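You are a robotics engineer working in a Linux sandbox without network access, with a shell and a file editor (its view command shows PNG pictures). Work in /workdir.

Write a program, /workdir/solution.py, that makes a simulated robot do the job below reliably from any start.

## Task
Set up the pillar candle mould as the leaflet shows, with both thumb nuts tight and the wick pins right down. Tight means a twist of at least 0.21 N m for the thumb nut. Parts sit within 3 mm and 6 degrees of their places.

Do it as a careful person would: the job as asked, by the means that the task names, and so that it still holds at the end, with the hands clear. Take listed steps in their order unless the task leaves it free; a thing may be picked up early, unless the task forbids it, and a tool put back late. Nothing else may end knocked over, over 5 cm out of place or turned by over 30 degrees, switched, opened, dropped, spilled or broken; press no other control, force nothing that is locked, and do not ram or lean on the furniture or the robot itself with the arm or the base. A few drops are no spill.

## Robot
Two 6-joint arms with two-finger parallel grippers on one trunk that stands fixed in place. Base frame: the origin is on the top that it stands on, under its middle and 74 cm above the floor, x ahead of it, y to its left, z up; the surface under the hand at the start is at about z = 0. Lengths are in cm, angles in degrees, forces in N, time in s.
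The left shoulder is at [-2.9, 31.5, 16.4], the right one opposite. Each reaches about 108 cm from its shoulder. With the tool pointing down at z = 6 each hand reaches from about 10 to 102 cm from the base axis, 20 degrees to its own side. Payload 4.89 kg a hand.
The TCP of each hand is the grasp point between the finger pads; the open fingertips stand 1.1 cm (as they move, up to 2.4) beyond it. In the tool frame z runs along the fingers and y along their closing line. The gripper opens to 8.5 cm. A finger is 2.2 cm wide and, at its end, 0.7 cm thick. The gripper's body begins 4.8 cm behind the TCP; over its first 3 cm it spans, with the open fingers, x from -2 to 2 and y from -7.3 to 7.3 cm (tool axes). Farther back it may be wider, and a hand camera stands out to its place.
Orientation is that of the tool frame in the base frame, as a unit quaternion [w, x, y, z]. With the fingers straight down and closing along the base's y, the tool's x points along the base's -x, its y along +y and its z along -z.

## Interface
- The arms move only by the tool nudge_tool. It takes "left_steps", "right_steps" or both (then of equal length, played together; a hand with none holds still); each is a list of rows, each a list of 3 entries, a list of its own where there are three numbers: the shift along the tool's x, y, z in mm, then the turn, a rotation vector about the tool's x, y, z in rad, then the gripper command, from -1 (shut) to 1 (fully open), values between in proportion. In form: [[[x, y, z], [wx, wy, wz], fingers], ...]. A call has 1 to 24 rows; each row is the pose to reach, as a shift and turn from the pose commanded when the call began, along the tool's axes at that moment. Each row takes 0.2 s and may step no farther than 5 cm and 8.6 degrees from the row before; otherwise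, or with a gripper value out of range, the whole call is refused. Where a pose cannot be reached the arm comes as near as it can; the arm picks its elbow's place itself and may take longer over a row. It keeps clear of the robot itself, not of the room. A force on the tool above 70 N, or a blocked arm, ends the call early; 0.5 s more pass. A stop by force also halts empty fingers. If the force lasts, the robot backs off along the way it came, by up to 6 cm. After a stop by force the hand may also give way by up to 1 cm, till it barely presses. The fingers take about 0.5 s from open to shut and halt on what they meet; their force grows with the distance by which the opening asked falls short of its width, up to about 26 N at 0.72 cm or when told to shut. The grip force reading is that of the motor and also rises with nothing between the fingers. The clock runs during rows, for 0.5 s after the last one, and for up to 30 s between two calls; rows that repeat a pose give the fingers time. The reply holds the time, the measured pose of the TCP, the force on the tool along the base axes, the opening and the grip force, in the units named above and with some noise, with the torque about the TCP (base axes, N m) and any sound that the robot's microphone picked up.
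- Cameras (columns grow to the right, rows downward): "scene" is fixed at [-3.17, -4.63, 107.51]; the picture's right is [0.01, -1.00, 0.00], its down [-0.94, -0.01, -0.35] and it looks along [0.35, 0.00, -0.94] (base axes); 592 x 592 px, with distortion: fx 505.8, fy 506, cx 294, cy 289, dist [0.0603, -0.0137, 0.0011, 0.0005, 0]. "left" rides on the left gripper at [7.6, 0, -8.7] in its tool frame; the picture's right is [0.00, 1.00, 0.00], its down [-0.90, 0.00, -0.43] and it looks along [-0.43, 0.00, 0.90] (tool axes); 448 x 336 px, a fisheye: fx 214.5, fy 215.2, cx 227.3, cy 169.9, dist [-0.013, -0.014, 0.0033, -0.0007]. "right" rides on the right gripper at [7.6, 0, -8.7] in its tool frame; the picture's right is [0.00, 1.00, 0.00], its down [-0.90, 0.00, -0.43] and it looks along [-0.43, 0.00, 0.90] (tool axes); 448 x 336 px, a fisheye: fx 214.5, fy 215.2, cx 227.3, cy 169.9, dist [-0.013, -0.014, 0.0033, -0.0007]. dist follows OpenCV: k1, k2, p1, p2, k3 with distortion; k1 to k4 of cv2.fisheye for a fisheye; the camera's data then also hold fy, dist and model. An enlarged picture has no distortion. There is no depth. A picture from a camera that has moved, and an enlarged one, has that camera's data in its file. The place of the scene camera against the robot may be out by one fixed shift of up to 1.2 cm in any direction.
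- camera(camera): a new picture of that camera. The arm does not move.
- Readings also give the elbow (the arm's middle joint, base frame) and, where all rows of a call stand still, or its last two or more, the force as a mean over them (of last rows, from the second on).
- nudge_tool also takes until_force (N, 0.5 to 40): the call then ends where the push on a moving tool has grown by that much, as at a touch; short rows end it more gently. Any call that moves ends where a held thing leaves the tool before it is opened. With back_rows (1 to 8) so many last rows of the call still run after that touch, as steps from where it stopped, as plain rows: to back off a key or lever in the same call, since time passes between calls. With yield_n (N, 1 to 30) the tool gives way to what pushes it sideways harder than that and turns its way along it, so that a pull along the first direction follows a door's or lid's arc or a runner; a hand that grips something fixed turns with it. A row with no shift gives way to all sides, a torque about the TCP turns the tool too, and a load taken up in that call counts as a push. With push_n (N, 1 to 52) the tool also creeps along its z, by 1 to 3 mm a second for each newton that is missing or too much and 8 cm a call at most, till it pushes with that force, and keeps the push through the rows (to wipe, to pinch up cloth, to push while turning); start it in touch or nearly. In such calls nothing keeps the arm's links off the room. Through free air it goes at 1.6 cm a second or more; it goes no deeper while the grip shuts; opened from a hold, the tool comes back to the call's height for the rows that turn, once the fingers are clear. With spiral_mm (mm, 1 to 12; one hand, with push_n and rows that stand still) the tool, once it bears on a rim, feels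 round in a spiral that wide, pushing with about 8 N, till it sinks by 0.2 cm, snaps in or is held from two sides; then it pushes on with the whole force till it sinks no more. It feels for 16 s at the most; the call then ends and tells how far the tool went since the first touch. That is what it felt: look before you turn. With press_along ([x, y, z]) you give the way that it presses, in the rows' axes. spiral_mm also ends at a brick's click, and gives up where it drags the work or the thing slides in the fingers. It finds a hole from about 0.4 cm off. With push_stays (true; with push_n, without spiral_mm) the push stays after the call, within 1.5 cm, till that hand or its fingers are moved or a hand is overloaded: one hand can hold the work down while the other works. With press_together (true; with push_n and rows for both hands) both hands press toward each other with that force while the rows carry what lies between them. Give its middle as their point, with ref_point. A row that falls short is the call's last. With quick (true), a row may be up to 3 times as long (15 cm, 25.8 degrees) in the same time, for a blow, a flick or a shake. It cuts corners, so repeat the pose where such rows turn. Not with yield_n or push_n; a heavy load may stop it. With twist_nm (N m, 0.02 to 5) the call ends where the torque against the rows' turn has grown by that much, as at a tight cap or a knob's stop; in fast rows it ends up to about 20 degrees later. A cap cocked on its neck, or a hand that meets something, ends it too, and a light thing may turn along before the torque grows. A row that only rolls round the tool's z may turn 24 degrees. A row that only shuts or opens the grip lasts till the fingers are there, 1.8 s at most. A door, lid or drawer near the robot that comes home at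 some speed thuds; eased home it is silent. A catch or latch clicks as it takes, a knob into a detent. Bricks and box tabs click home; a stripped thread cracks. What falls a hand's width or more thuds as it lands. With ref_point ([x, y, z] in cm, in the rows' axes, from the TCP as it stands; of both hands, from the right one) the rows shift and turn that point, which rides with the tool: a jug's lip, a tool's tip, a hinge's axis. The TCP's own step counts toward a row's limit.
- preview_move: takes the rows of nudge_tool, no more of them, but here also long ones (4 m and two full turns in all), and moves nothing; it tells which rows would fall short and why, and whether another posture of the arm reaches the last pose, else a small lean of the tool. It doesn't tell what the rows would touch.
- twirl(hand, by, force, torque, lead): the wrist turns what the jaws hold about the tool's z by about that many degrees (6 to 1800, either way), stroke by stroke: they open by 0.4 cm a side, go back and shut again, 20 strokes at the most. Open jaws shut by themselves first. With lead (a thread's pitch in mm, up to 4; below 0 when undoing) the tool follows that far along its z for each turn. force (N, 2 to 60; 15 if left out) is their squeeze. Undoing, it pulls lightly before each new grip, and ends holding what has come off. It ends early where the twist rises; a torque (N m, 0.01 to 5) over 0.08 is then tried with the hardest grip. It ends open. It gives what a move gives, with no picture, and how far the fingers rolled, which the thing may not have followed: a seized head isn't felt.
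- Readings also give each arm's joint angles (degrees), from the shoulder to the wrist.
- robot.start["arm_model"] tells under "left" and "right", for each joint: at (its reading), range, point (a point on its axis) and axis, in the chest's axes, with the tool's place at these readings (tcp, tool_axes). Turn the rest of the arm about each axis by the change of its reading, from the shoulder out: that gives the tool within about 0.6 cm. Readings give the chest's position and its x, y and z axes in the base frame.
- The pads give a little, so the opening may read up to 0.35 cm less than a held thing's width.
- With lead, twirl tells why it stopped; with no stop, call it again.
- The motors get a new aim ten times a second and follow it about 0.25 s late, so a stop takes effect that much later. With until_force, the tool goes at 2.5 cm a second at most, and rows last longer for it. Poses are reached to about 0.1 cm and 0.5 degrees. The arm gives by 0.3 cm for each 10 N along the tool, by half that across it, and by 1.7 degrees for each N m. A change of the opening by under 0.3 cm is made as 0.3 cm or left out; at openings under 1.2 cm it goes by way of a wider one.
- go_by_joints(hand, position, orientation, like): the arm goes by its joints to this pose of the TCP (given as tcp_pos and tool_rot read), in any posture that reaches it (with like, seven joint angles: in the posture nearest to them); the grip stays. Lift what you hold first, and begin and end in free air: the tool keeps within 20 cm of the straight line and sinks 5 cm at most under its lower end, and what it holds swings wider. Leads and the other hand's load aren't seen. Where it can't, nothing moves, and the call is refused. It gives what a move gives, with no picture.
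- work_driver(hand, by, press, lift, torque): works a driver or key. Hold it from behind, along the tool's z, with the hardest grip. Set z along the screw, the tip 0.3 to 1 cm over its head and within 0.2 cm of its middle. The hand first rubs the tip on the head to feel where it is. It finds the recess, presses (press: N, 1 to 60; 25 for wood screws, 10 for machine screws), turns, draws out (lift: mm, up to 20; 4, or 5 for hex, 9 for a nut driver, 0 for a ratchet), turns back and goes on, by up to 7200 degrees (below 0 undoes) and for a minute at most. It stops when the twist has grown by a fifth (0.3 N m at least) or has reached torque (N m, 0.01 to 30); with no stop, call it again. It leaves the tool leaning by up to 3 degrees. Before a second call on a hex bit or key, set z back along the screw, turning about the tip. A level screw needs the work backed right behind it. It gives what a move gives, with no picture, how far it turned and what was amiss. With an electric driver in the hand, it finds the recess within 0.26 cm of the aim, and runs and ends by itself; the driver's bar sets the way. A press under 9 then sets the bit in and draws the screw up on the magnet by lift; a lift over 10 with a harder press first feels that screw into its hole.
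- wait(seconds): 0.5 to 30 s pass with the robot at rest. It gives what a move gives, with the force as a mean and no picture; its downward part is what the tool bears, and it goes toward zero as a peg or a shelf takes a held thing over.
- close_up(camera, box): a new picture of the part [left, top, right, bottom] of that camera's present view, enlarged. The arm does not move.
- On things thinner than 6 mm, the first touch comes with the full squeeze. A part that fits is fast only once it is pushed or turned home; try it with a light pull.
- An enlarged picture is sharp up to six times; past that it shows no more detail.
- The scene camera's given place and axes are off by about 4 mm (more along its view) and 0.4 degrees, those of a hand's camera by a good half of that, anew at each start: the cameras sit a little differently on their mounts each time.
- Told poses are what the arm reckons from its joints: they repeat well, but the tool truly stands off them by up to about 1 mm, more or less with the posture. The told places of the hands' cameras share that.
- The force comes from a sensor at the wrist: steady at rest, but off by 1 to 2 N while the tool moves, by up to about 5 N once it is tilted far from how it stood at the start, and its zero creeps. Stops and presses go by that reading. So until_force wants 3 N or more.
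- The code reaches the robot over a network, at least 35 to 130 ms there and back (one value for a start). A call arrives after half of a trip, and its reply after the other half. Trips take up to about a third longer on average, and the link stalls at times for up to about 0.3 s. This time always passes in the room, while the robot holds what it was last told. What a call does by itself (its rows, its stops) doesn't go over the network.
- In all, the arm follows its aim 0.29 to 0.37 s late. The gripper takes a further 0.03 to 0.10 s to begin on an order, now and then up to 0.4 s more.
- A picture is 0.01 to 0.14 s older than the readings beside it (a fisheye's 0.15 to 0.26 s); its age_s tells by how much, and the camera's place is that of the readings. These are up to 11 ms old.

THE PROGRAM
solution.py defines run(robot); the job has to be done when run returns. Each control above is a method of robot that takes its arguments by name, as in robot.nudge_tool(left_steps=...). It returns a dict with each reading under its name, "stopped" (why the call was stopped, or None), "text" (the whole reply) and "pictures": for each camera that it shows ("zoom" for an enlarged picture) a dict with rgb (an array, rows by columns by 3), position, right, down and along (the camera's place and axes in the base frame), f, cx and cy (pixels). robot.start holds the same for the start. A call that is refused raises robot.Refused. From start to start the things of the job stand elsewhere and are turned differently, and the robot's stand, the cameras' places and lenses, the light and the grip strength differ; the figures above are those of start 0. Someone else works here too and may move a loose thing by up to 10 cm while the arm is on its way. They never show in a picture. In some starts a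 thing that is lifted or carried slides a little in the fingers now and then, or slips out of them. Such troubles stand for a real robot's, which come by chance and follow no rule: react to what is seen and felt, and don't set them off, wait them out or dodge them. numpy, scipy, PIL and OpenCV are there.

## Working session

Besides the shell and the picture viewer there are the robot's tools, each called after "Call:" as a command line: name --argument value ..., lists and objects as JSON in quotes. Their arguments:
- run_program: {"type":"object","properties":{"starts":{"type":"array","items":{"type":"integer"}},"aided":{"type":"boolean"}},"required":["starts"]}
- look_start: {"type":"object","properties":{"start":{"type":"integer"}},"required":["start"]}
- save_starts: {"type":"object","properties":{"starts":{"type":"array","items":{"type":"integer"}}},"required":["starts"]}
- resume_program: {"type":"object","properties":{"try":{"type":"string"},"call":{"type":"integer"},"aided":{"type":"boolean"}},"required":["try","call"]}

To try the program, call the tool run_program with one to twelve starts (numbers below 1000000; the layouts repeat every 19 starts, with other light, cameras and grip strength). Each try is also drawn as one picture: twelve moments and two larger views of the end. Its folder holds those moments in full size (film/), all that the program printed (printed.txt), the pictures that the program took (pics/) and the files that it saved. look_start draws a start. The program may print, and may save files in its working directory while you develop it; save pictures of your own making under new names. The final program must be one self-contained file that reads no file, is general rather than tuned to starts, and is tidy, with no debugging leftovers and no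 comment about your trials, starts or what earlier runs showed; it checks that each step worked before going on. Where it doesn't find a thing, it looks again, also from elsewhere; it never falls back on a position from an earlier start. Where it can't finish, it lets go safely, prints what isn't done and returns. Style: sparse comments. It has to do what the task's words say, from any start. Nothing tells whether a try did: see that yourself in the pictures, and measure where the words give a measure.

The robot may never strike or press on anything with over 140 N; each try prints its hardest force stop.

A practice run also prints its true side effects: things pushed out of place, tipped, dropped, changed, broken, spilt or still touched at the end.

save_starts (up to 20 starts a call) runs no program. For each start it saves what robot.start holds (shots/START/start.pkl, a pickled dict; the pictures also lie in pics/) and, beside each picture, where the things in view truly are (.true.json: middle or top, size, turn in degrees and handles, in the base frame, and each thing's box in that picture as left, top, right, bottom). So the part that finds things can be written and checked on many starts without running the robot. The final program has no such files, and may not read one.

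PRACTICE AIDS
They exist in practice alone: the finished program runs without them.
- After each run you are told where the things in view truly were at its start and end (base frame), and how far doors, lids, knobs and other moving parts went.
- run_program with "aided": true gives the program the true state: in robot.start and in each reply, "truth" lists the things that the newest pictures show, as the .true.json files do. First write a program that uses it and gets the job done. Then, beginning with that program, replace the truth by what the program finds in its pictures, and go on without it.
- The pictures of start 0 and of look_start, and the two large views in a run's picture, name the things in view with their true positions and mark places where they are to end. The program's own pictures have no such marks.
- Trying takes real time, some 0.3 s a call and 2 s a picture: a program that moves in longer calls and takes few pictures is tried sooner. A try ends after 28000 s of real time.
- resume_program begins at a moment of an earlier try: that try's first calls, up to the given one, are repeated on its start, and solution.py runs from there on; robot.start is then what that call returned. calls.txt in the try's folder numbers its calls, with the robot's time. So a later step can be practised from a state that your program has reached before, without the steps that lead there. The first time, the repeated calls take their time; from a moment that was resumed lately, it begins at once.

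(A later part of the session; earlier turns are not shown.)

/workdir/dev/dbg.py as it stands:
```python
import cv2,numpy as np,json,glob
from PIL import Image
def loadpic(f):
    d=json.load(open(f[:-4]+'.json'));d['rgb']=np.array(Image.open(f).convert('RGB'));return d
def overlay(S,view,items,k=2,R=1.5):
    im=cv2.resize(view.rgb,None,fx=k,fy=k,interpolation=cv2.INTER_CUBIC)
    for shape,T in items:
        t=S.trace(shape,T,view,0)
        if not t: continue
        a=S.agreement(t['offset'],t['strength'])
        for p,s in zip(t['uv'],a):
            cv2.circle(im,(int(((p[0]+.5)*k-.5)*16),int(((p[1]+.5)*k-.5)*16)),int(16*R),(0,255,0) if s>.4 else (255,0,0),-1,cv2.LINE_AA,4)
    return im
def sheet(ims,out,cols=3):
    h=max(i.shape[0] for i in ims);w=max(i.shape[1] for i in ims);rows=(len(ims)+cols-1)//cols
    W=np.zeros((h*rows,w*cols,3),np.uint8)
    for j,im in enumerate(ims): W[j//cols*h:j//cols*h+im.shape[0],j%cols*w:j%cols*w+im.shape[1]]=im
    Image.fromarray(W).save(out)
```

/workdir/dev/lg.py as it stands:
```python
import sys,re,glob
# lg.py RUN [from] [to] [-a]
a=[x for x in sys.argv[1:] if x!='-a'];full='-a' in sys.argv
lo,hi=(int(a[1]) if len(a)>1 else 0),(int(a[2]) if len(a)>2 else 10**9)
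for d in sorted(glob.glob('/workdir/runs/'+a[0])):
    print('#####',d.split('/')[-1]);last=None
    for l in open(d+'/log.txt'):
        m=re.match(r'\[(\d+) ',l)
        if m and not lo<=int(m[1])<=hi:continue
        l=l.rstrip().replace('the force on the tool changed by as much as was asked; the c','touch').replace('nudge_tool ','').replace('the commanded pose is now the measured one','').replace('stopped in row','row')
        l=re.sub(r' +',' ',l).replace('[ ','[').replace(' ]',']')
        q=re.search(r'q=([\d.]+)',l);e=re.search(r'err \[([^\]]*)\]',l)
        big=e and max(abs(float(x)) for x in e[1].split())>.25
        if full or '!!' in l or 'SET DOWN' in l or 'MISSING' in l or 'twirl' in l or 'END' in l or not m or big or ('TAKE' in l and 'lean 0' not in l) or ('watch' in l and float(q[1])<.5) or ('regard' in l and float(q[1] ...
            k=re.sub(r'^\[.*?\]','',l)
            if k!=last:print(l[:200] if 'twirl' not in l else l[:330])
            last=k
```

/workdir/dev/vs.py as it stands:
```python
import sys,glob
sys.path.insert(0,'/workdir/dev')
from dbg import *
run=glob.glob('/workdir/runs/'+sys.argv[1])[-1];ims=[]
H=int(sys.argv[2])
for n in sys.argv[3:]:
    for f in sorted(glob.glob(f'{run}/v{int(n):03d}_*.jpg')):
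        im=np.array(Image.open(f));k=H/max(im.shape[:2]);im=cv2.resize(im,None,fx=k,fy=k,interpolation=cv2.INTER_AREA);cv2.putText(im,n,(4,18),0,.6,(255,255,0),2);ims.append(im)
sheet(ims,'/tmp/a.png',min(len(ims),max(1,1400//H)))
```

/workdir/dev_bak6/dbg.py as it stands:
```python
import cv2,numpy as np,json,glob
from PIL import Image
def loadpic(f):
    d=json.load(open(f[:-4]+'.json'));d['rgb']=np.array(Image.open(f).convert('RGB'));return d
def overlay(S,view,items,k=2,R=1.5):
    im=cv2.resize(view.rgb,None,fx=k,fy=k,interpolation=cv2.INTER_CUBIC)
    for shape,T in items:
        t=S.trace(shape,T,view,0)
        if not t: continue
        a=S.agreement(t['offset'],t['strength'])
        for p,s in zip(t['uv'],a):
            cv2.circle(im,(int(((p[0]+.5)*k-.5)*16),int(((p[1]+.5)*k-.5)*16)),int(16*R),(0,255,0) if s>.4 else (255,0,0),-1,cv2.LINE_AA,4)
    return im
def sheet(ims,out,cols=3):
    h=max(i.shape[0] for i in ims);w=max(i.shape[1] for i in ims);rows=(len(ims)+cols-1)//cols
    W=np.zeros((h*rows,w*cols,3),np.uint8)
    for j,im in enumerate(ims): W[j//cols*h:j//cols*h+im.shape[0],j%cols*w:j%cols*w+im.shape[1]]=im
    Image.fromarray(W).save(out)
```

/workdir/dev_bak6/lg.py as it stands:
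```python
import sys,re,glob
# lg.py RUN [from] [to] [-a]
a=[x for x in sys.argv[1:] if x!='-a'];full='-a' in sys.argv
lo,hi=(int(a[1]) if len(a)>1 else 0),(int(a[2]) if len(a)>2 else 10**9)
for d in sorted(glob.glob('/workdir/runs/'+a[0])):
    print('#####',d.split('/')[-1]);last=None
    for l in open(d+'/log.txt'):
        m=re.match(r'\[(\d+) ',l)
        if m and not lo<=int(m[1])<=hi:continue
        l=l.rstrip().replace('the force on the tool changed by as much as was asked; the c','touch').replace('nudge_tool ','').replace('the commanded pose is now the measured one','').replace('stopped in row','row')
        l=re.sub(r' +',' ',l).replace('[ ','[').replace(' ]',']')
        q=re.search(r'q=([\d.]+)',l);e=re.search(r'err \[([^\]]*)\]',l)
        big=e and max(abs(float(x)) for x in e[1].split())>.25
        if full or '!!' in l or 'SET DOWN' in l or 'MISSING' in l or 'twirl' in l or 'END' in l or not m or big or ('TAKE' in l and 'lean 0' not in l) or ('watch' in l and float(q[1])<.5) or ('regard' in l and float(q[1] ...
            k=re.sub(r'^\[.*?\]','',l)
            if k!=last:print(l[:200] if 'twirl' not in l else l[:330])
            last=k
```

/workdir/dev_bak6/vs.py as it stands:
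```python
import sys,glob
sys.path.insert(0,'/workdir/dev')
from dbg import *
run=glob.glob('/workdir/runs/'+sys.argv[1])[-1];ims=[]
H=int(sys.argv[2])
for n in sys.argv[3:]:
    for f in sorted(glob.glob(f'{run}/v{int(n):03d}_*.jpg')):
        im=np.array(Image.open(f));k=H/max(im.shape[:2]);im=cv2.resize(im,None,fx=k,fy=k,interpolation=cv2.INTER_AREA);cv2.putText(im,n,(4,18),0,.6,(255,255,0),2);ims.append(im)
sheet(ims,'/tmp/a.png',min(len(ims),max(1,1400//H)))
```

View /workdir/runs/020_start124/film.png

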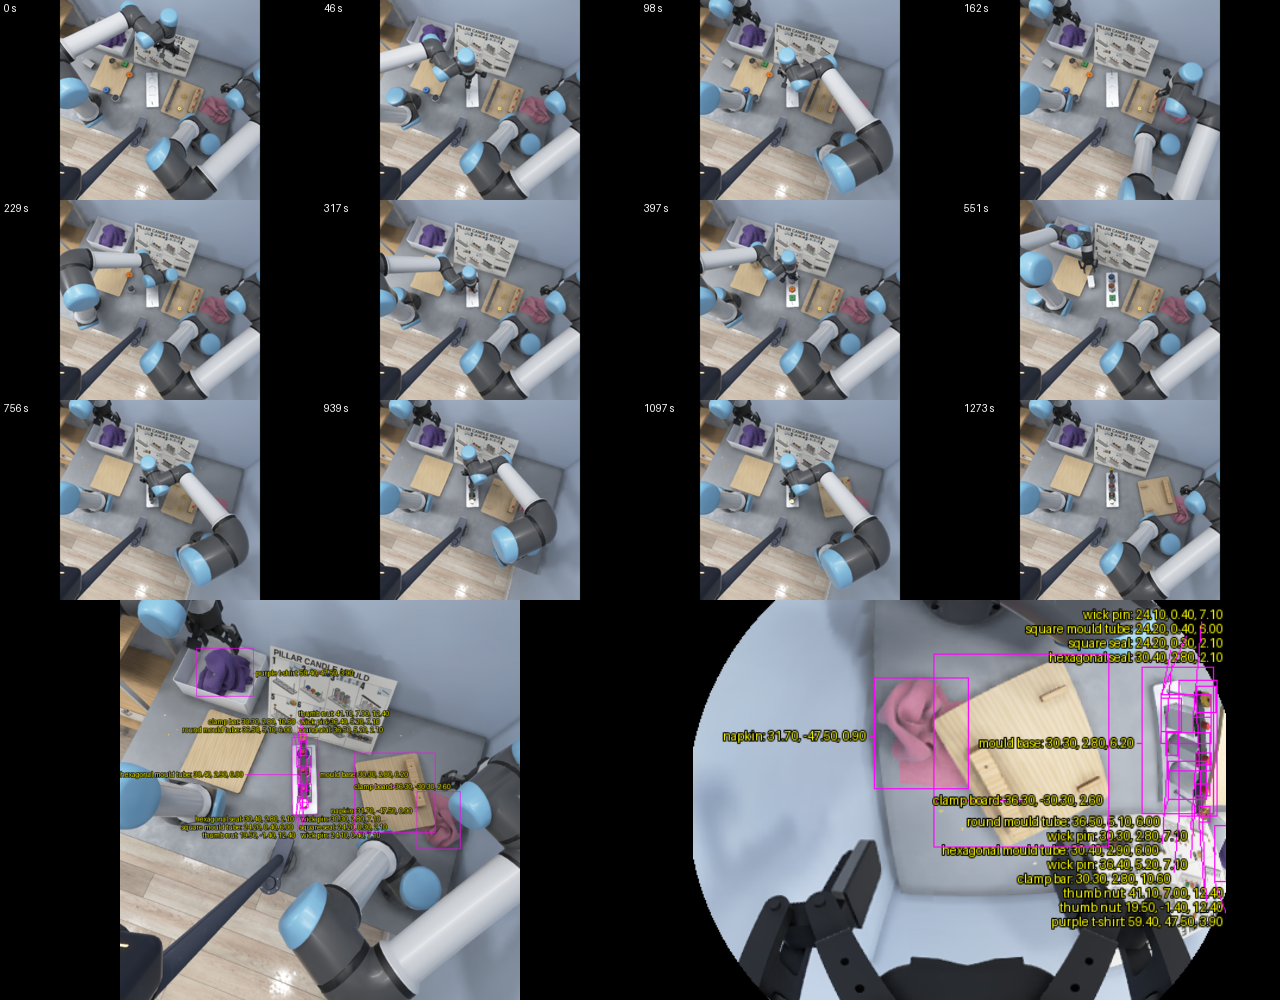

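```bash
cd /workdir && python3 dev/lg.py '020_start121' 200 420 -a | cut -c1-170 | tail -22; python3 dev/lg.py '020_start128' 1480 1900 | cut -c1-170 | uniq | tail -22
```

```text
[258 269s] {'until_force': 4} -> row 5 (left hand): touch | [41.67, 50.14, 3.1] [1.1, 1.0, 2.5] 4.52
[262 273s] #12 watch round seal (42.08,50.00,1.71) y150 t179.8 q=0.66 mv [0.09 0.16] err [0.18 -0. -0.07] tt180
[263 273s] TAKE left round seal (42.08,50.00,1.71) y-40 t179.8 lean 120
[268 286s] #13 watch round seal (42.10,49.89,1.75) y-40 t180.0 q=0.77 mv [0.11 0.] err [0.2 -0.11 -0.03] tt180
[281 291s] #14 watch round seal (42.11,49.88,1.75) y-40 t180.0 q=0.68 mv [0.02 0.01] err [0.21 -0.12 -0.03] tt180
[285 296s] #15 watch round seal (42.17,49.82,1.58) y-40 t180.0 q=0.82 mv [0.2 0.] err [0.27 -0.18 -0.2] tt180
[288 300s] SET DOWN round seal
[290 301s] #16 regard round seal (42.19,49.82,3.04) y-39 t179.2 q=0.78 gap 4.52 dg [0.04 0.03 0.05 0.31 -0.28 -0.54] err [0.18 -0.27 -0.14] tt179
[296 319s] #17 regard round seal (39.06,11.99,6.80) y1 t57.9 q=0.79 gap 4.52 dg [-0.21 0. -0.02 -0.05 -2.25 0.13] err [0.1 -0. 0.06] tt60
[338 346s] identify round seal (43.95,11.45,1.76) y0 t180.0 q=0.80 err [0.05 -0.05 -0.02] tt180
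[338 346s] #18 identified cpu 3 []
[339 346s] TAKE left round seal (43.95,11.45,1.76) y-150 t180.0 lean 135
[343 358s] #19 watch round seal (43.99,11.53,1.70) y-150 t179.9 q=0.62 mv [0.1 0.09] err [0.09 0.03 -0.08] tt180
[356 363s] #20 watch round seal (43.92,11.51,1.73) y-150 t179.8 q=0.58 mv [0.08 0.25] err [0.02 0.01 -0.05] tt180
[360 369s] #21 watch round seal (43.95,11.54,1.75) y-150 t179.7 q=0.57 mv [0.04 0.33] err [0.06 0.04 -0.03] tt180
[363 373s] SET DOWN round seal
[366 374s] #22 regard round seal (44.05,11.63,5.18) y-150 t179.0 q=0.52 gap 4.52 dg [-0.05 0.03 0.09 0.01 -0.76 0.01] err [0.16 0.14 0.] tt180
[372 387s] #23 regard round seal (41.97,48.02,4.78) y-120 t179.8 q=0.53 gap 4.52 dg [0.01 -0.01 0.03 0.03 -0.1 0.03] err [0.07 0.12 -0.] tt179
[414 416s] identify round seal (42.04,47.76,1.76) y-1 t180.0 q=0.79
[414 416s] #24 identified cpu 3 []
[415 416s] TAKE left round seal (42.04,47.76,1.76) y-41 t180.0 lean 120
[420 433s] #25 watch round seal (42.11,47.67,1.74) y-41 t180.0 q=0.78 mv [0.12 0.01]
[1698 1586s] #167 watch wick pin (31.11,-3.97,1.64) y13 t1.5 q=0.15 mv [0.16 1.5] err [-6.3 -1.12 0.14] tt0
[1699 1586s] #168 watch wick pin (31.13,-3.98,2.28) y13 t1.8 q=0.15 mv [0.3 1.83] err [-6.38 -1.14 0.77] tt0
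[1739 1618s] !! SHOVE right wick pin False [32.83 -8.86 1.75] None
[1739 1618s] !! SHOVE left wick pin False [32.83 -8.86 1.75] None
[1739 1618s] !! setting the hexagonal tube's wick pin: the hands can't get at the wick pin
[1745 1642s] #170 watch wick pin (31.01,-4.00,1.65) y13 t1.8 q=0.15 mv [0.16 1.83] err [-6.46 -1.13 0.15] tt0
[1746 1642s] #171 watch wick pin (31.05,-4.17,2.57) y13 t3.1 q=0.12 mv [0.09 3.12] err [-6.5 -1.21 1.06] tt0
[1786 1675s] !! SHOVE left wick pin False [32.76 -8.81 1.8] None
[1786 1675s] !! SHOVE right wick pin False [32.76 -8.81 1.8] None
[1786 1675s] !! setting the hexagonal tube's wick pin: the hands can't get at the wick pin
[1792 1698s] #173 watch wick pin (31.06,-4.05,1.77) y13 t1.8 q=0.14 mv [0.23 1.82] err [-6.39 -1.18 0.27] tt0
[1793 1698s] #174 watch wick pin (30.95,-4.10,2.52) y13 t2.1 q=0.14 mv [0.13 2.05] err [-6.47 -1.2 1.02] tt0
[1833 1729s] !! SHOVE right wick pin False [32.85 -8.84 1.8] None
[1833 1729s] !! SHOVE left wick pin False [32.85 -8.84 1.8] None
[1833 1729s] !! setting the hexagonal tube's wick pin: the hands can't get at the wick pin
[1839 1753s] #176 watch wick pin (31.05,-4.00,1.53) y13 t2.1 q=0.17 mv [0.11 2.13] err [-6.46 -1.12 0.03] tt0
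[1840 1753s] #177 watch wick pin (30.94,-4.06,2.65) y13 t3.1 q=0.14 mv [0.18 3.03] err [-6.34 -1.09 1.15] tt0
[1880 1790s] !! SHOVE left wick pin False [32.77 -8.79 1.82] None
[1880 1790s] !! SHOVE right wick pin False [32.77 -8.79 1.82] None
[1880 1790s] !! setting the hexagonal tube's wick pin: the hands can't get at the wick pin
[1886 1813s] #179 watch wick pin (31.07,-3.89,1.58) y13 t1.1 q=0.18 mv [0.21 1.1] err [-6.36 -1.09 0.08] tt0
[1887 1813s] #180 watch wick pin (31.09,-3.99,2.35) y13 t2.1 q=0.14 mv [0.23 2.06] err [-6.24 -1.1 0.84] tt0
```

```bash
cd /workdir && python3 dev/lg.py '020_start121' 420 800 | cut -c1-170 | uniq | head -22; grep "identified" runs/020_start121/log.txt | sed -n 7,11p;  python3 dev/lg.py '020_start128' 1380 1698 | cut -c1-170 | uniq | tail -14;  grep "identified" runs/020_start128/log.txt | sed -n 10,14p
```

```text
##### 020_start121
[440 448s] SET DOWN round seal
[442 449s] #28 regard round seal (42.26,47.49,2.95) y-41 t179.8 q=0.80 gap 4.56 dg [0.15 0. 0.1 -0.2 0.13 0.34] err [0.26 -0.21 -0.23] tt180
[448 466s] #29 regard round seal (37.75,48.65,6.79) y-60 t58.7 q=0.76 gap 4.56 dg [-0.14 0.09 0.1 0.05 -1.63 -0.12] err [0.22 -0.31 0.05] tt60
[492 498s] TAKE left round seal (40.17,44.73,1.82) y-111 t180.0 lean 150
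[517 526s] SET DOWN round seal
[539 572s] TAKE right round seal (22.02,-10.02,1.67) y-120 t179.9 lean 120
[563 592s] SET DOWN round seal
[565 593s] #40 regard round seal (22.07,-10.25,2.99) y-120 t179.7 q=0.83 gap 4.52 dg [0.14 -0.05 0.18 -0.12 0.11 0.21] err [-0.03 -0.15 -0.29] tt180
[694 705s] !! FORCED DROP hexagonal seal (25.60,-0.13,7.01) y-30 t0.1
[695 706s] !! placing the hexagonal seal: the hexagonal seal is not in the hand
[744 756s] !! SHOVE left hexagonal seal True [29.02 5.68 2.11] [41.13 0.97 2.11]
[790 804s] !! SHOVE left hexagonal seal True [29.99 5.34 2.11] [41.44 1.74 2.11]
[612 638s] #42 identified cpu 1 []
[735 730s] #54 identified cpu 7 []
[781 778s] #55 identified cpu 8 []
[827 826s] #56 identified cpu 8 []
[863 851s] #57 identified cpu 4 []
[1598 1449s] !! SHOVE left wick pin False [32.79 -8.8 1.68] None
[1598 1449s] !! SHOVE right wick pin False [32.79 -8.8 1.68] None
[1598 1449s] !! setting the hexagonal tube's wick pin: the hands can't get at the wick pin
[1604 1473s] #161 watch wick pin (31.06,-3.88,1.46) y13 t1.0 q=0.16 mv [0.23 0.97] err [-6.33 -1.09 -0.04] tt0
[1605 1473s] #162 watch wick pin (30.89,-4.11,2.71) y13 t2.0 q=0.14 mv [0.25 2.04] err [-6.55 -1.21 1.21] tt0
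[1645 1505s] !! SHOVE right wick pin False [32.85 -8.87 1.8] None
[1645 1505s] !! SHOVE left wick pin False [32.85 -8.87 1.8] None
[1645 1505s] !! setting the hexagonal tube's wick pin: the hands can't get at the wick pin
[1651 1529s] #164 watch wick pin (31.00,-4.02,1.61) y13 t2.0 q=0.16 mv [0.12 2.04] err [-6.47 -1.13 0.1] tt0
[1652 1529s] #165 watch wick pin (31.12,-4.03,2.47) y13 t2.7 q=0.14 mv [0.11 2.68] err [-6.22 -1.07 0.96] tt0
[1692 1562s] !! SHOVE left wick pin False [32.76 -8.81 1.8] None
[1692 1562s] !! SHOVE right wick pin False [32.76 -8.81 1.8] None
[1692 1562s] !! setting the hexagonal tube's wick pin: the hands can't get at the wick pin
[1698 1586s] #167 watch wick pin (31.11,-3.97,1.64) y13 t1.5 q=0.15 mv [0.16 1.5] err [-6.3 -1.12 0.14] tt0
[1110 1013s] #105 identified cpu 1 []
[1176 1062s] #111 identified cpu 4 []
[1243 1126s] #119 identified cpu 1 []
[1405 1256s] #139 identified cpu 8 []
[1548 1384s] #158 identified cpu 4 []
```

```bash
cd /workdir && python3 dev/vs.py 020_start121 460 54 56 && cp /tmp/a.png /tmp/b.png; python3 dev/vs.py 020_start128 460 158
```

```text
(no output)
```

View /tmp/b.png

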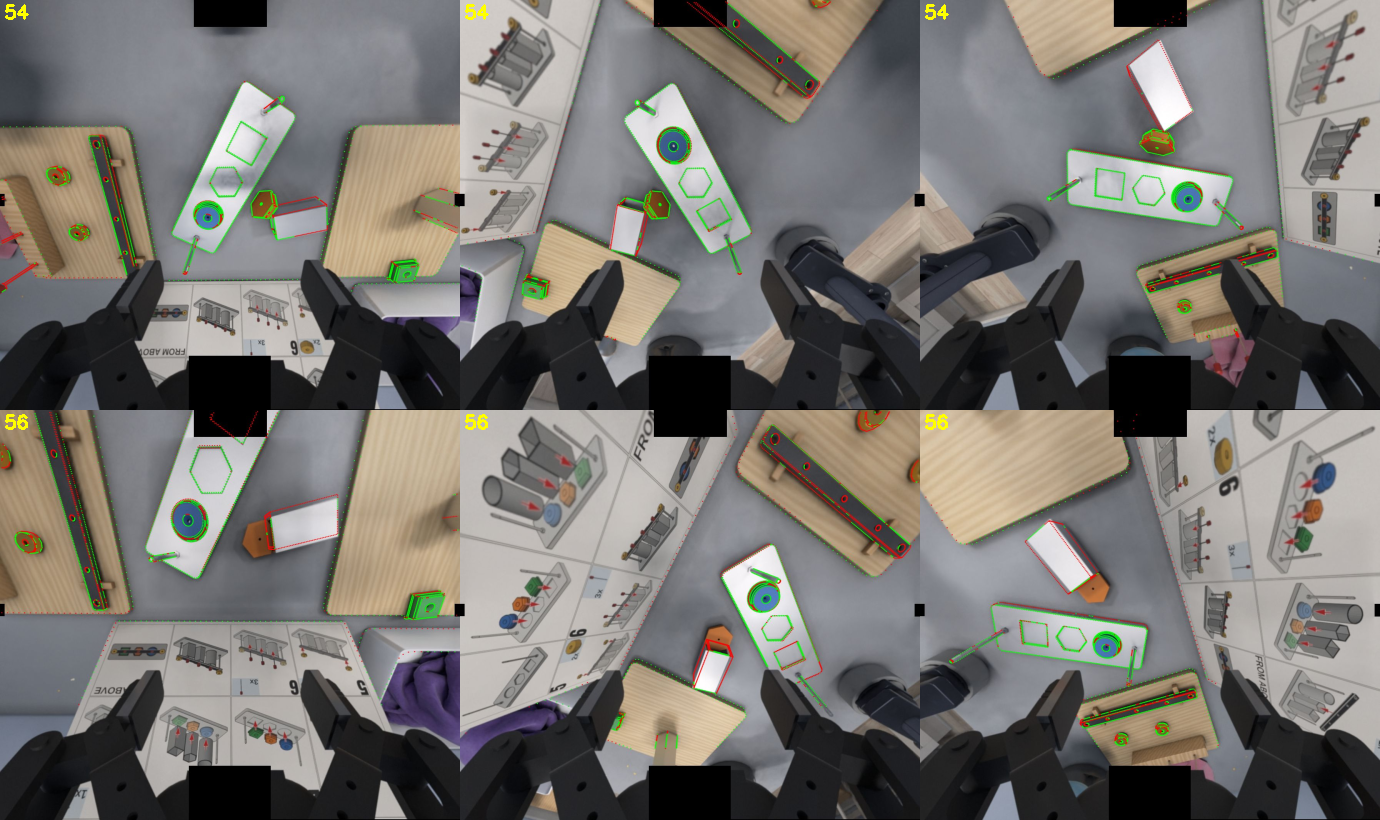

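View /tmp/a.png

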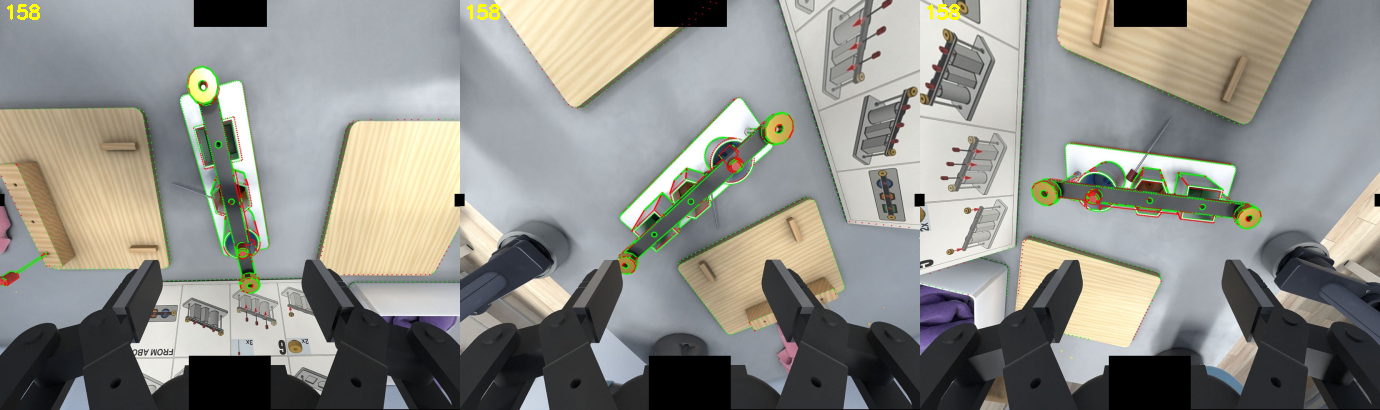

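```bash
cd /workdir && for d in runs/01[68]_start* runs/020_start*; do awk -v d=$(basename $d) '/TAKE/{lean=$NF} /regard/ && lean>100 {match($0,/\([-0-9.,]*\) y[-0-9]* t[0-9.]*/); r=substr($0,RSTART,RLENGTH); split(r,a," t"); if (a[2]>25 && a[2]<100) {w=r; nm=$5" "$6}} w!="" && /identify / {match($0,/\([-0-9.,]*\) y[-0-9]* t[0-9.]*/); print d, nm, "lean", lean, w, "->", substr($0,RSTART,RLENGTH), $NF; w=""}' $d/log.txt 2>/dev/null; done
```

```text
016_start72 thumb nut lean 120 (29.35,-5.35,2.99) y-41 t90.3 -> (31.45,-4.15,1.68) y-62 t91.9 tt90
018_start73 square seal lean 120 (35.63,16.09,6.48) y0 t60.5 -> (32.74,16.22,0.03) y-2 t0.0 tt0
020_start121 round seal lean 120 (39.06,11.99,6.80) y1 t57.9 -> (43.95,11.45,1.76) y0 t180.0 tt180
020_start121 round seal lean 120 (37.75,48.65,6.79) y-60 t58.7 -> (40.17,44.73,1.82) y-1 t180.0 tt179
020_start121 round seal lean 120 (39.98,2.97,6.69) y-90 t58.3 -> (40.16,5.43,0.00) y-1 t0.0 tt0
020_start128 thumb nut lean 135 (24.44,4.67,6.96) y60 t60.3 -> (24.71,5.17,0.00) y1 t0.0 tt0
```

```bash
cd /workdir && ls dev && wc -l dev/p*.py && cat dev/build.sh && cat dev/p7*.py
```

```text
build.sh
common.py
d1.py
d2.py
d3.py
d4.py
d5.py
d6.py
d7.py
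d8.py
dbg.py
l.py
l2.py
lg.py
m1.py
m2.py
m3.py
m4.py
mc.py
mc2.py
mc3.py
mkp.py
mock.py
off.py
p0_geom.py
p1_shapes.py
p2_arm.py
p3_vision.py
p4_parts.py
p5_motion.py
p6_find.py
p7_bench.py
p8_job.py
runmock.sh
sub.py
t1.py
t2.py
t3.py
t4.py
t5.py
t6.py
t_flip.py
t_turn.py
vs.py
why.py
x1.py
x2.py
x3.py
x4.py
x4a.py
x5.py
x6.py
x7.py
x_aid.py
x_core.py
x_drop.py
x_log.py
   73 dev/p0_geom.py
  119 dev/p1_shapes.py
   92 dev/p2_arm.py
  191 dev/p3_vision.py
  154 dev/p4_parts.py
  216 dev/p5_motion.py
  156 dev/p6_find.py
  278 dev/p7_bench.py
  597 dev/p8_job.py
 1876 total
#!/bin/bash
# build.sh [extra files...]
cd /workdir/dev; cat p[0-9]*.py "$@" > ../solution.py; python3 -m py_compile ../solution.py


# ---------------------------------------------------------------- the bench

TABLE = (6, 58, -66, 66)
AREAS = {"mould base": (16, 48, -22, 26), "leaflet": (48, 70, -18, 18), "basket": (48, 72, 26, 58),
         "tube board": (22, 46, 10, 50), "clamp board": (22, 46, -48, -6),
         "left": (8, 56, 0, 64), "right": (8, 56, -64, 10)}
# All but the last on the left keep that arm's shoulder from sweeping over the table.
LOOKOUTS = {"left": [(38, 2, 0), (36, 13, 90), (30, 14, 135), (48, 11, 60), (38, 32, 0), (32, 40, 140)],
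            "right": [(38, -28, 0), (32, -16, -90), (30, -30, -140), (36, -2, 0), (40, -42, -60)]}
PARKS = {"left": [(50, 34, 36), (42, 34, 36), (42, 26, 40)], "right": [(32, -42, 34), (34, -36, 34), (36, -29, 36)]}
SURE = 0.42     # the score from which a thing counts as found
THERE = 0.29    # the score from which it counts as still there
SAG = 3.5       # room to leave under what is carried


class Bench:
    """What stands where, and the ways to move and look among it."""

    def __init__(self, robot):
        self.robot = robot
        self.arms = self.left, self.right = Arm(robot, "left"), Arm(robot, "right")
        self.arm = self.left        # the one at work
        balls = beads([link for arm in self.arms for link in arm.linkage.chain(arm.q)[1]])
        self.span = [min(balls[:, 1] - balls[:, 3]) - 1.5, max(56, *(balls[:, 1] + balls[:, 3] + 1.5))]
        self.base, self.bar = make_base(), make_bar()
        self.seals = [make_seal(*m[:3]) for m in MOULDS]
        self.tubes = [make_tube(*m[:3]) for m in MOULDS]
        self.nuts = [make_nut() for _ in STUDS]
        self.pins = [make_pin() for _ in MOULDS]
        self.parts = [*self.seals, *self.tubes, self.bar, *self.nuts, *self.pins]
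        self.boards = [make_tube_board(), make_clamp_board()]
        self.props = [make_leaflet(), make_basket(), *self.boards]

    @property
    def idle(self):
        return self.right if self.arm is self.left else self.left

    def known(self, *but):
        return [t for t in (self.base, *self.parts, *self.props)
                if t.pose is not None and t not in (*but, self.arm.load)
                and (t.seat is None or self.base.pose is not None)]

    def loose(self, *but):
        return [t for t in self.known(*but) if t.width and t.seat is None]

    def blinds(self, *but):
        held = [self.arm.load] if self.arm.load not in (None, *but) else []
        return [(t.pose, h) for t in self.known(*but) + held for h, _ in t.solids]

    def solids(self, *but):
        """What not to touch. The room is as wide as the arms stood at first, or as the boards tell."""
        things = [(t.pose, h, margin if t.seat is None else 0.05)
                  for t in self.known(*but) for h, margin in t.solids]
        middles = [t.pose[1, 3] + y for t, y in zip(self.boards, (-29, 29)) if t.pose is not None]
        ends = self.span + ([max(middles) - 65, min(middles) + 67] if middles else [])
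        return fixtures(round(min(ends)), round(max(ends))) + things + self.idle.solids()

    def gaps(self, points, *but):
        """How far each point is from the nearest known thing."""
        return np.min([h.distance(apply(inv(t.pose), points)) for t in self.known(*but) for h, _ in t.solids]
                      + [np.full(len(points), np.inf)], axis=0)

    def put_at(self, thing, T):
        """Note a thing's pose; what is seated goes with the base."""
        thing.pose = T
        if thing is self.base:
            for t in self.parts:
                if t.seat is not None:
                    t.pose = T @ t.seat

    def route(self, A, B, load=None, slack=0.0):
        """A free way between two tool poses with a load (thing, grip), as low as may be."""
        arm, solids = self.arm, self.solids(load and load[0])

        def room(path, extra=0.0):
            return arm.clearance(path, solids, load and load[0].width, load, extra)

        def rise(T, level, detour):
            outward, inward = unit([(T[:3, 3] - arm.linkage.shoulder) * [1, 1, 0], [36 - T[0, 3], -T[1, 3], 0]])
            need = min(-slack, room([T]) - 0.1)
            for step in [0 * Z] + [k * way for k in (6, 12, 20) for way in (-T[:3, 2], outward, inward)]:
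                P = pose(step) @ T
                top = shift(z=max(0, level - P[2, 3])) @ P
                leg = [T] + between(T, P) + between(P, top) + between(top, pose(detour * inward) @ top)
                if room(leg[-1:]) >= 0 and room(leg) >= need:
                    return leg

        if room([B]) < -0.5 or arm.linkage.joints(A) is None:
            return None
        for lift, detour in [(k, 0) for k in (0, 2, 4, 7, 10, 14, 19, 25)] + [(10, 14), (19, 14)]:
            up, down = [rise(T, min(A[2, 3], B[2, 3]) + lift, detour) for T in (A, B)]
            if up and down:
                extra, sag = (0.8, SAG if load else 0) if lift < 19 else (0.2, 0)
                for across in arm.swings(up[-1], down[-1]):
                    if room(across, extra) >= 0 and (not sag or room([shift(z=-sag) @ T for T in across]) >= -1):
                        return up + across + down[::-1]
        return None

    def travel(self, *choices):
        """Go to the first of these poses that there is a way to; tells whether there was."""
        arm = self.arm
        load = arm.load and (arm.load, arm.grip)
        for slack, via, B in product((0, 0.45), (False, True), choices):
            legs = [self.route(arm.aloft if via else arm.tool, B, load, slack)]
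            if via and legs[0]:
                legs.insert(0, self.route(arm.tool, arm.aloft, load, slack))
            if all(legs) and (slack or arm.manages(sum(legs, []))):
                arm.parked = False
                arm.trail += sum(legs, [])
                for leg in legs:
                    arm.follow(leg, 2.5 if load else 4.0)
                return True
        return False

    def reach(self, *choices):
        if not self.travel(*choices):
            raise Mishap(f"no free way for the {self.arm.side} arm")

    def park(self):
        """Get the arm out of the way, if need be back along the way that it came."""
        arm = self.arm
        while not arm.parked:
            if self.travel(*[upright(at) for at in PARKS[arm.side]]):
                arm.opening, arm.parked, arm.trail = OPEN, True, []
                return arm.fingers(OPEN)
            back, arm.trail = arm.trail[:-40:-1], arm.trail[:-39]
            back = back and between(arm.tool, back[0]) + back
            if not back or arm.clearance(back, self.solids()) < -0.9:
                raise Mishap(f"no free way for the {arm.side} arm")
            arm.follow(back, 2.0)

    def use(self, arm):
        """Make room for this arm to work."""
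        self.arm = self.right if arm is self.left else self.left
        self.park()
        self.arm = arm
        if not arm.calibrated and self.base.pose is not None:
            self.calibrate()

    def calibrate(self):
        """Find how the hand camera sits, from views of the base with the wrist rolled."""
        arm, base, views = self.arm, self.base, []
        at = np.r_[base.pose[:2, 3].clip((24, -12), (38, 10)), 24]
        for yaw in (0, 100, -100):
            self.reach(upright(at, yaw * arm.linkage.sign))
            arm.rest()
            views.append(arm.look(base, base.pose))
        T, mount, quality = fit_mount(base.shape, base.resting(base.pose, 0), views, self.blinds(base))
        if quality < 0.35:
            base.lose(refuted=True)
            raise Mishap("the base isn't where it was")
        self.put_at(base, T)
        arm.mount, arm.calibrated = mount, True

    def watch(self, thing, spread, reaches=(0.6, 0.25, 0.1), axes=np.eye(3)):
        """Look at a thing where it is expected; gives its pose and the score of the fit."""
        view = self.arm.look(thing, thing.pose, reaches[0] + 0.2)
        return fit(thing.shape, thing.pose, [view], spread, reaches, self.blinds(thing), axes)

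    def update(self, thing, doubt=0.4):
        """Take a closer look at a thing that rests somewhere."""
        flat = thing.level(thing.pose)
        spin = 12 * doubt if thing.bounds.half.max() < 8 else 3 * doubt
        if flat is not None:
            self.put_at(thing, flat)
            spin *= thing.fold != ROUND or abs(flat[2, 2]) < 0.5
            T, quality = self.watch(thing, (doubt, doubt, 0.12, 0.1, 0.1, spin))
        else:
            spread = (doubt, doubt, doubt, spin, spin, spin * (thing.fold < 12))
            T, quality = self.watch(thing, spread, axes=thing.pose[:3, :3])
        if quality < THERE:
            thing.lose(refuted=True)
            raise Mishap(f"the {thing.name} isn't where it was")
        self.put_at(thing, T)

    def review(self, thing):
        """See that the things round this one haven't been moved."""
        view = self.arm.panorama()
        near = [t for t in self.loose(thing) if norm(t.middle - thing.middle) < 20]
        gone = [t for t in near if sight(t, t.pose, view, self.blinds(t)) > 0.7 and
                fit(t.shape, t.pose, [view], (0.3, 0.3, 0.2, 2, 2, 3), (0.5, 0.2), self.blinds(t))[1] < 0.27]
        for t in gone:
            t.lose(refuted=True)
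        if gone:
            raise Mishap(f"the {gone[0].name} isn't where it was")

    def glance(self, lookouts, height=33):
        """Wide views from those of these (x, y, yaw) that the arm can get to."""
        if not self.arm.load:
            self.arm.opening = OPEN
        return [Sketch(self.arm.panorama()) for x, y, yaw in lookouts
                if self.travel(upright((x, y, height), yaw))]

    def afloat(self, thing, T):
        """How far a thing at pose T is from resting on anything; below zero it is sunk in."""
        if thing in self.pins and T[2, 2] > 0.9:    # it stands in a hole
            return 0.0
        points = apply(T, thing.shape.sparse[:, :3])
        return min(points[:, 2].min(), self.gaps(points, thing).min() if thing.width else np.inf)

    def rested(self, thing, T):
        """T lowered or raised onto what is under it, if that is near."""
        P = shift(z=-np.clip(self.afloat(thing, T), -0.9, 0.9)) @ T
        return P if abs(self.afloat(thing, P)) < 0.1 else T

    def doubt(self, thing, T):
        """What speaks against a pose: it rests on nothing, or was found wrong before."""
        misfit = max(0, abs(self.afloat(thing, T)) - 0.2) if thing.width else 0
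        return 0.8 * misfit + 0.1 * sum(thing.alike(T, P, 1.0, 15) for P in thing.refuted)

    def identify(self, things, sketches, area=None, fallen=False):
        """Give these things the poses that the views bear out best, each to one thing only.
        Gives those of them that want a closer look."""
        finds, unsure = [], []
        for name in dict.fromkeys(t.name for t in things if t.pose is None and sketches):
            same = [t for t in things if t.name == name and t.pose is None]
            where = area or AREAS.get(name, AREAS[self.arm.side])
            spots = spot(same[0], sketches, where, self.known(), self.doubt, len(same), fallen)
            finds += [(quality, T, t) for quality, T in spots for t in same]
        for quality, T, thing in sorted(finds, key=lambda f: -f[0]):
            middle = apply(T, thing.bounds.centre)
            taken = thing.width and any(h.distance(apply(inv(t.pose), middle)) < 0.3
                                        for t in self.known() if t.width for h in t.shape.hulls)
            if thing.pose is None and quality > (0.28 if thing.colour else SURE) and not taken:
                self.put_at(thing, self.rested(thing, T))
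                if quality < 0.6 and not thing.colour:
                    unsure.append(thing)
        return unsure

    def above(self, point):
        """The place nearest to this point that the hand can look down from."""
        shoulder = self.arm.linkage.shoulder[:2]
        out = point[:2] - shoulder
        return np.clip(shoulder + unit(out) * max(norm(out), 29), (12, -46), (46, 52))

    def confirm(self, things):
        """Look from nearer by whether these things are there."""
        for thing in things:
            at, sign = (*self.above(thing.middle), 24), self.arm.linkage.sign
            if self.travel(*[upright(at, yaw * sign) for yaw in (0, 60, 120, -60)]):
                self.arm.rest()
                view, blinds = self.arm.look(thing, thing.pose, 1.5), self.blinds(thing)
                T, quality = fit(thing.shape, thing.pose, [view], (0.4, 0.4, 0.2, 2, 2, 5), blinds=blinds)
                if quality < 0.35 and sight(thing, T, view, blinds) > 0.7:
                    thing.lose(refuted=True)

    def survey(self):
        """Look over this arm's side of the table."""
        arm, lookouts = self.arm, LOOKOUTS[self.arm.side]
        props, parts = (self.props[:3], self.parts[:6]) if arm is self.left else (self.props[3:], self.parts[6:])
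        sketches = self.glance(lookouts[:3])
        self.identify([self.base, props[-1]], sketches)
        self.right.parked = False   # the board tells how much room that arm has
        self.use(arm)
        for sketch in sketches:
            sketch.view.mount = arm.mount
        props[-1].pose = None       # to be found again with the camera calibrated
        self.identify(props, sketches)
        if arm is self.left:
            sketches += self.glance(lookouts[3:-1])
            self.identify(props, sketches)
        self.confirm(self.identify(parts, sketches))
        if any(t.pose is None for t in (self.base, *parts)):
            self.identify([self.base, *parts], sketches + self.glance(lookouts[len(sketches):]))

    def search(self, thing):
        """Look for a thing round where it was, and then all over the table."""
        arm, sketches = self.arm, []
        if thing.last is not None:
            x, y = thing.last[:2]
            sketches = self.glance([(*self.above(thing.last), yaw * arm.linkage.sign) for yaw in (0, 120, -110)], 26)
            self.identify([thing], sketches, (max(x - 15, 6), min(x + 15, 64), y - 15, y + 15), bool(thing.width))
        for lookouts in LOOKOUTS[arm.side][:3], LOOKOUTS[arm.side][3:]:
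            if thing.pose is None:
                sketches += self.glance(lookouts)
                self.identify([thing], sketches, TABLE)
```

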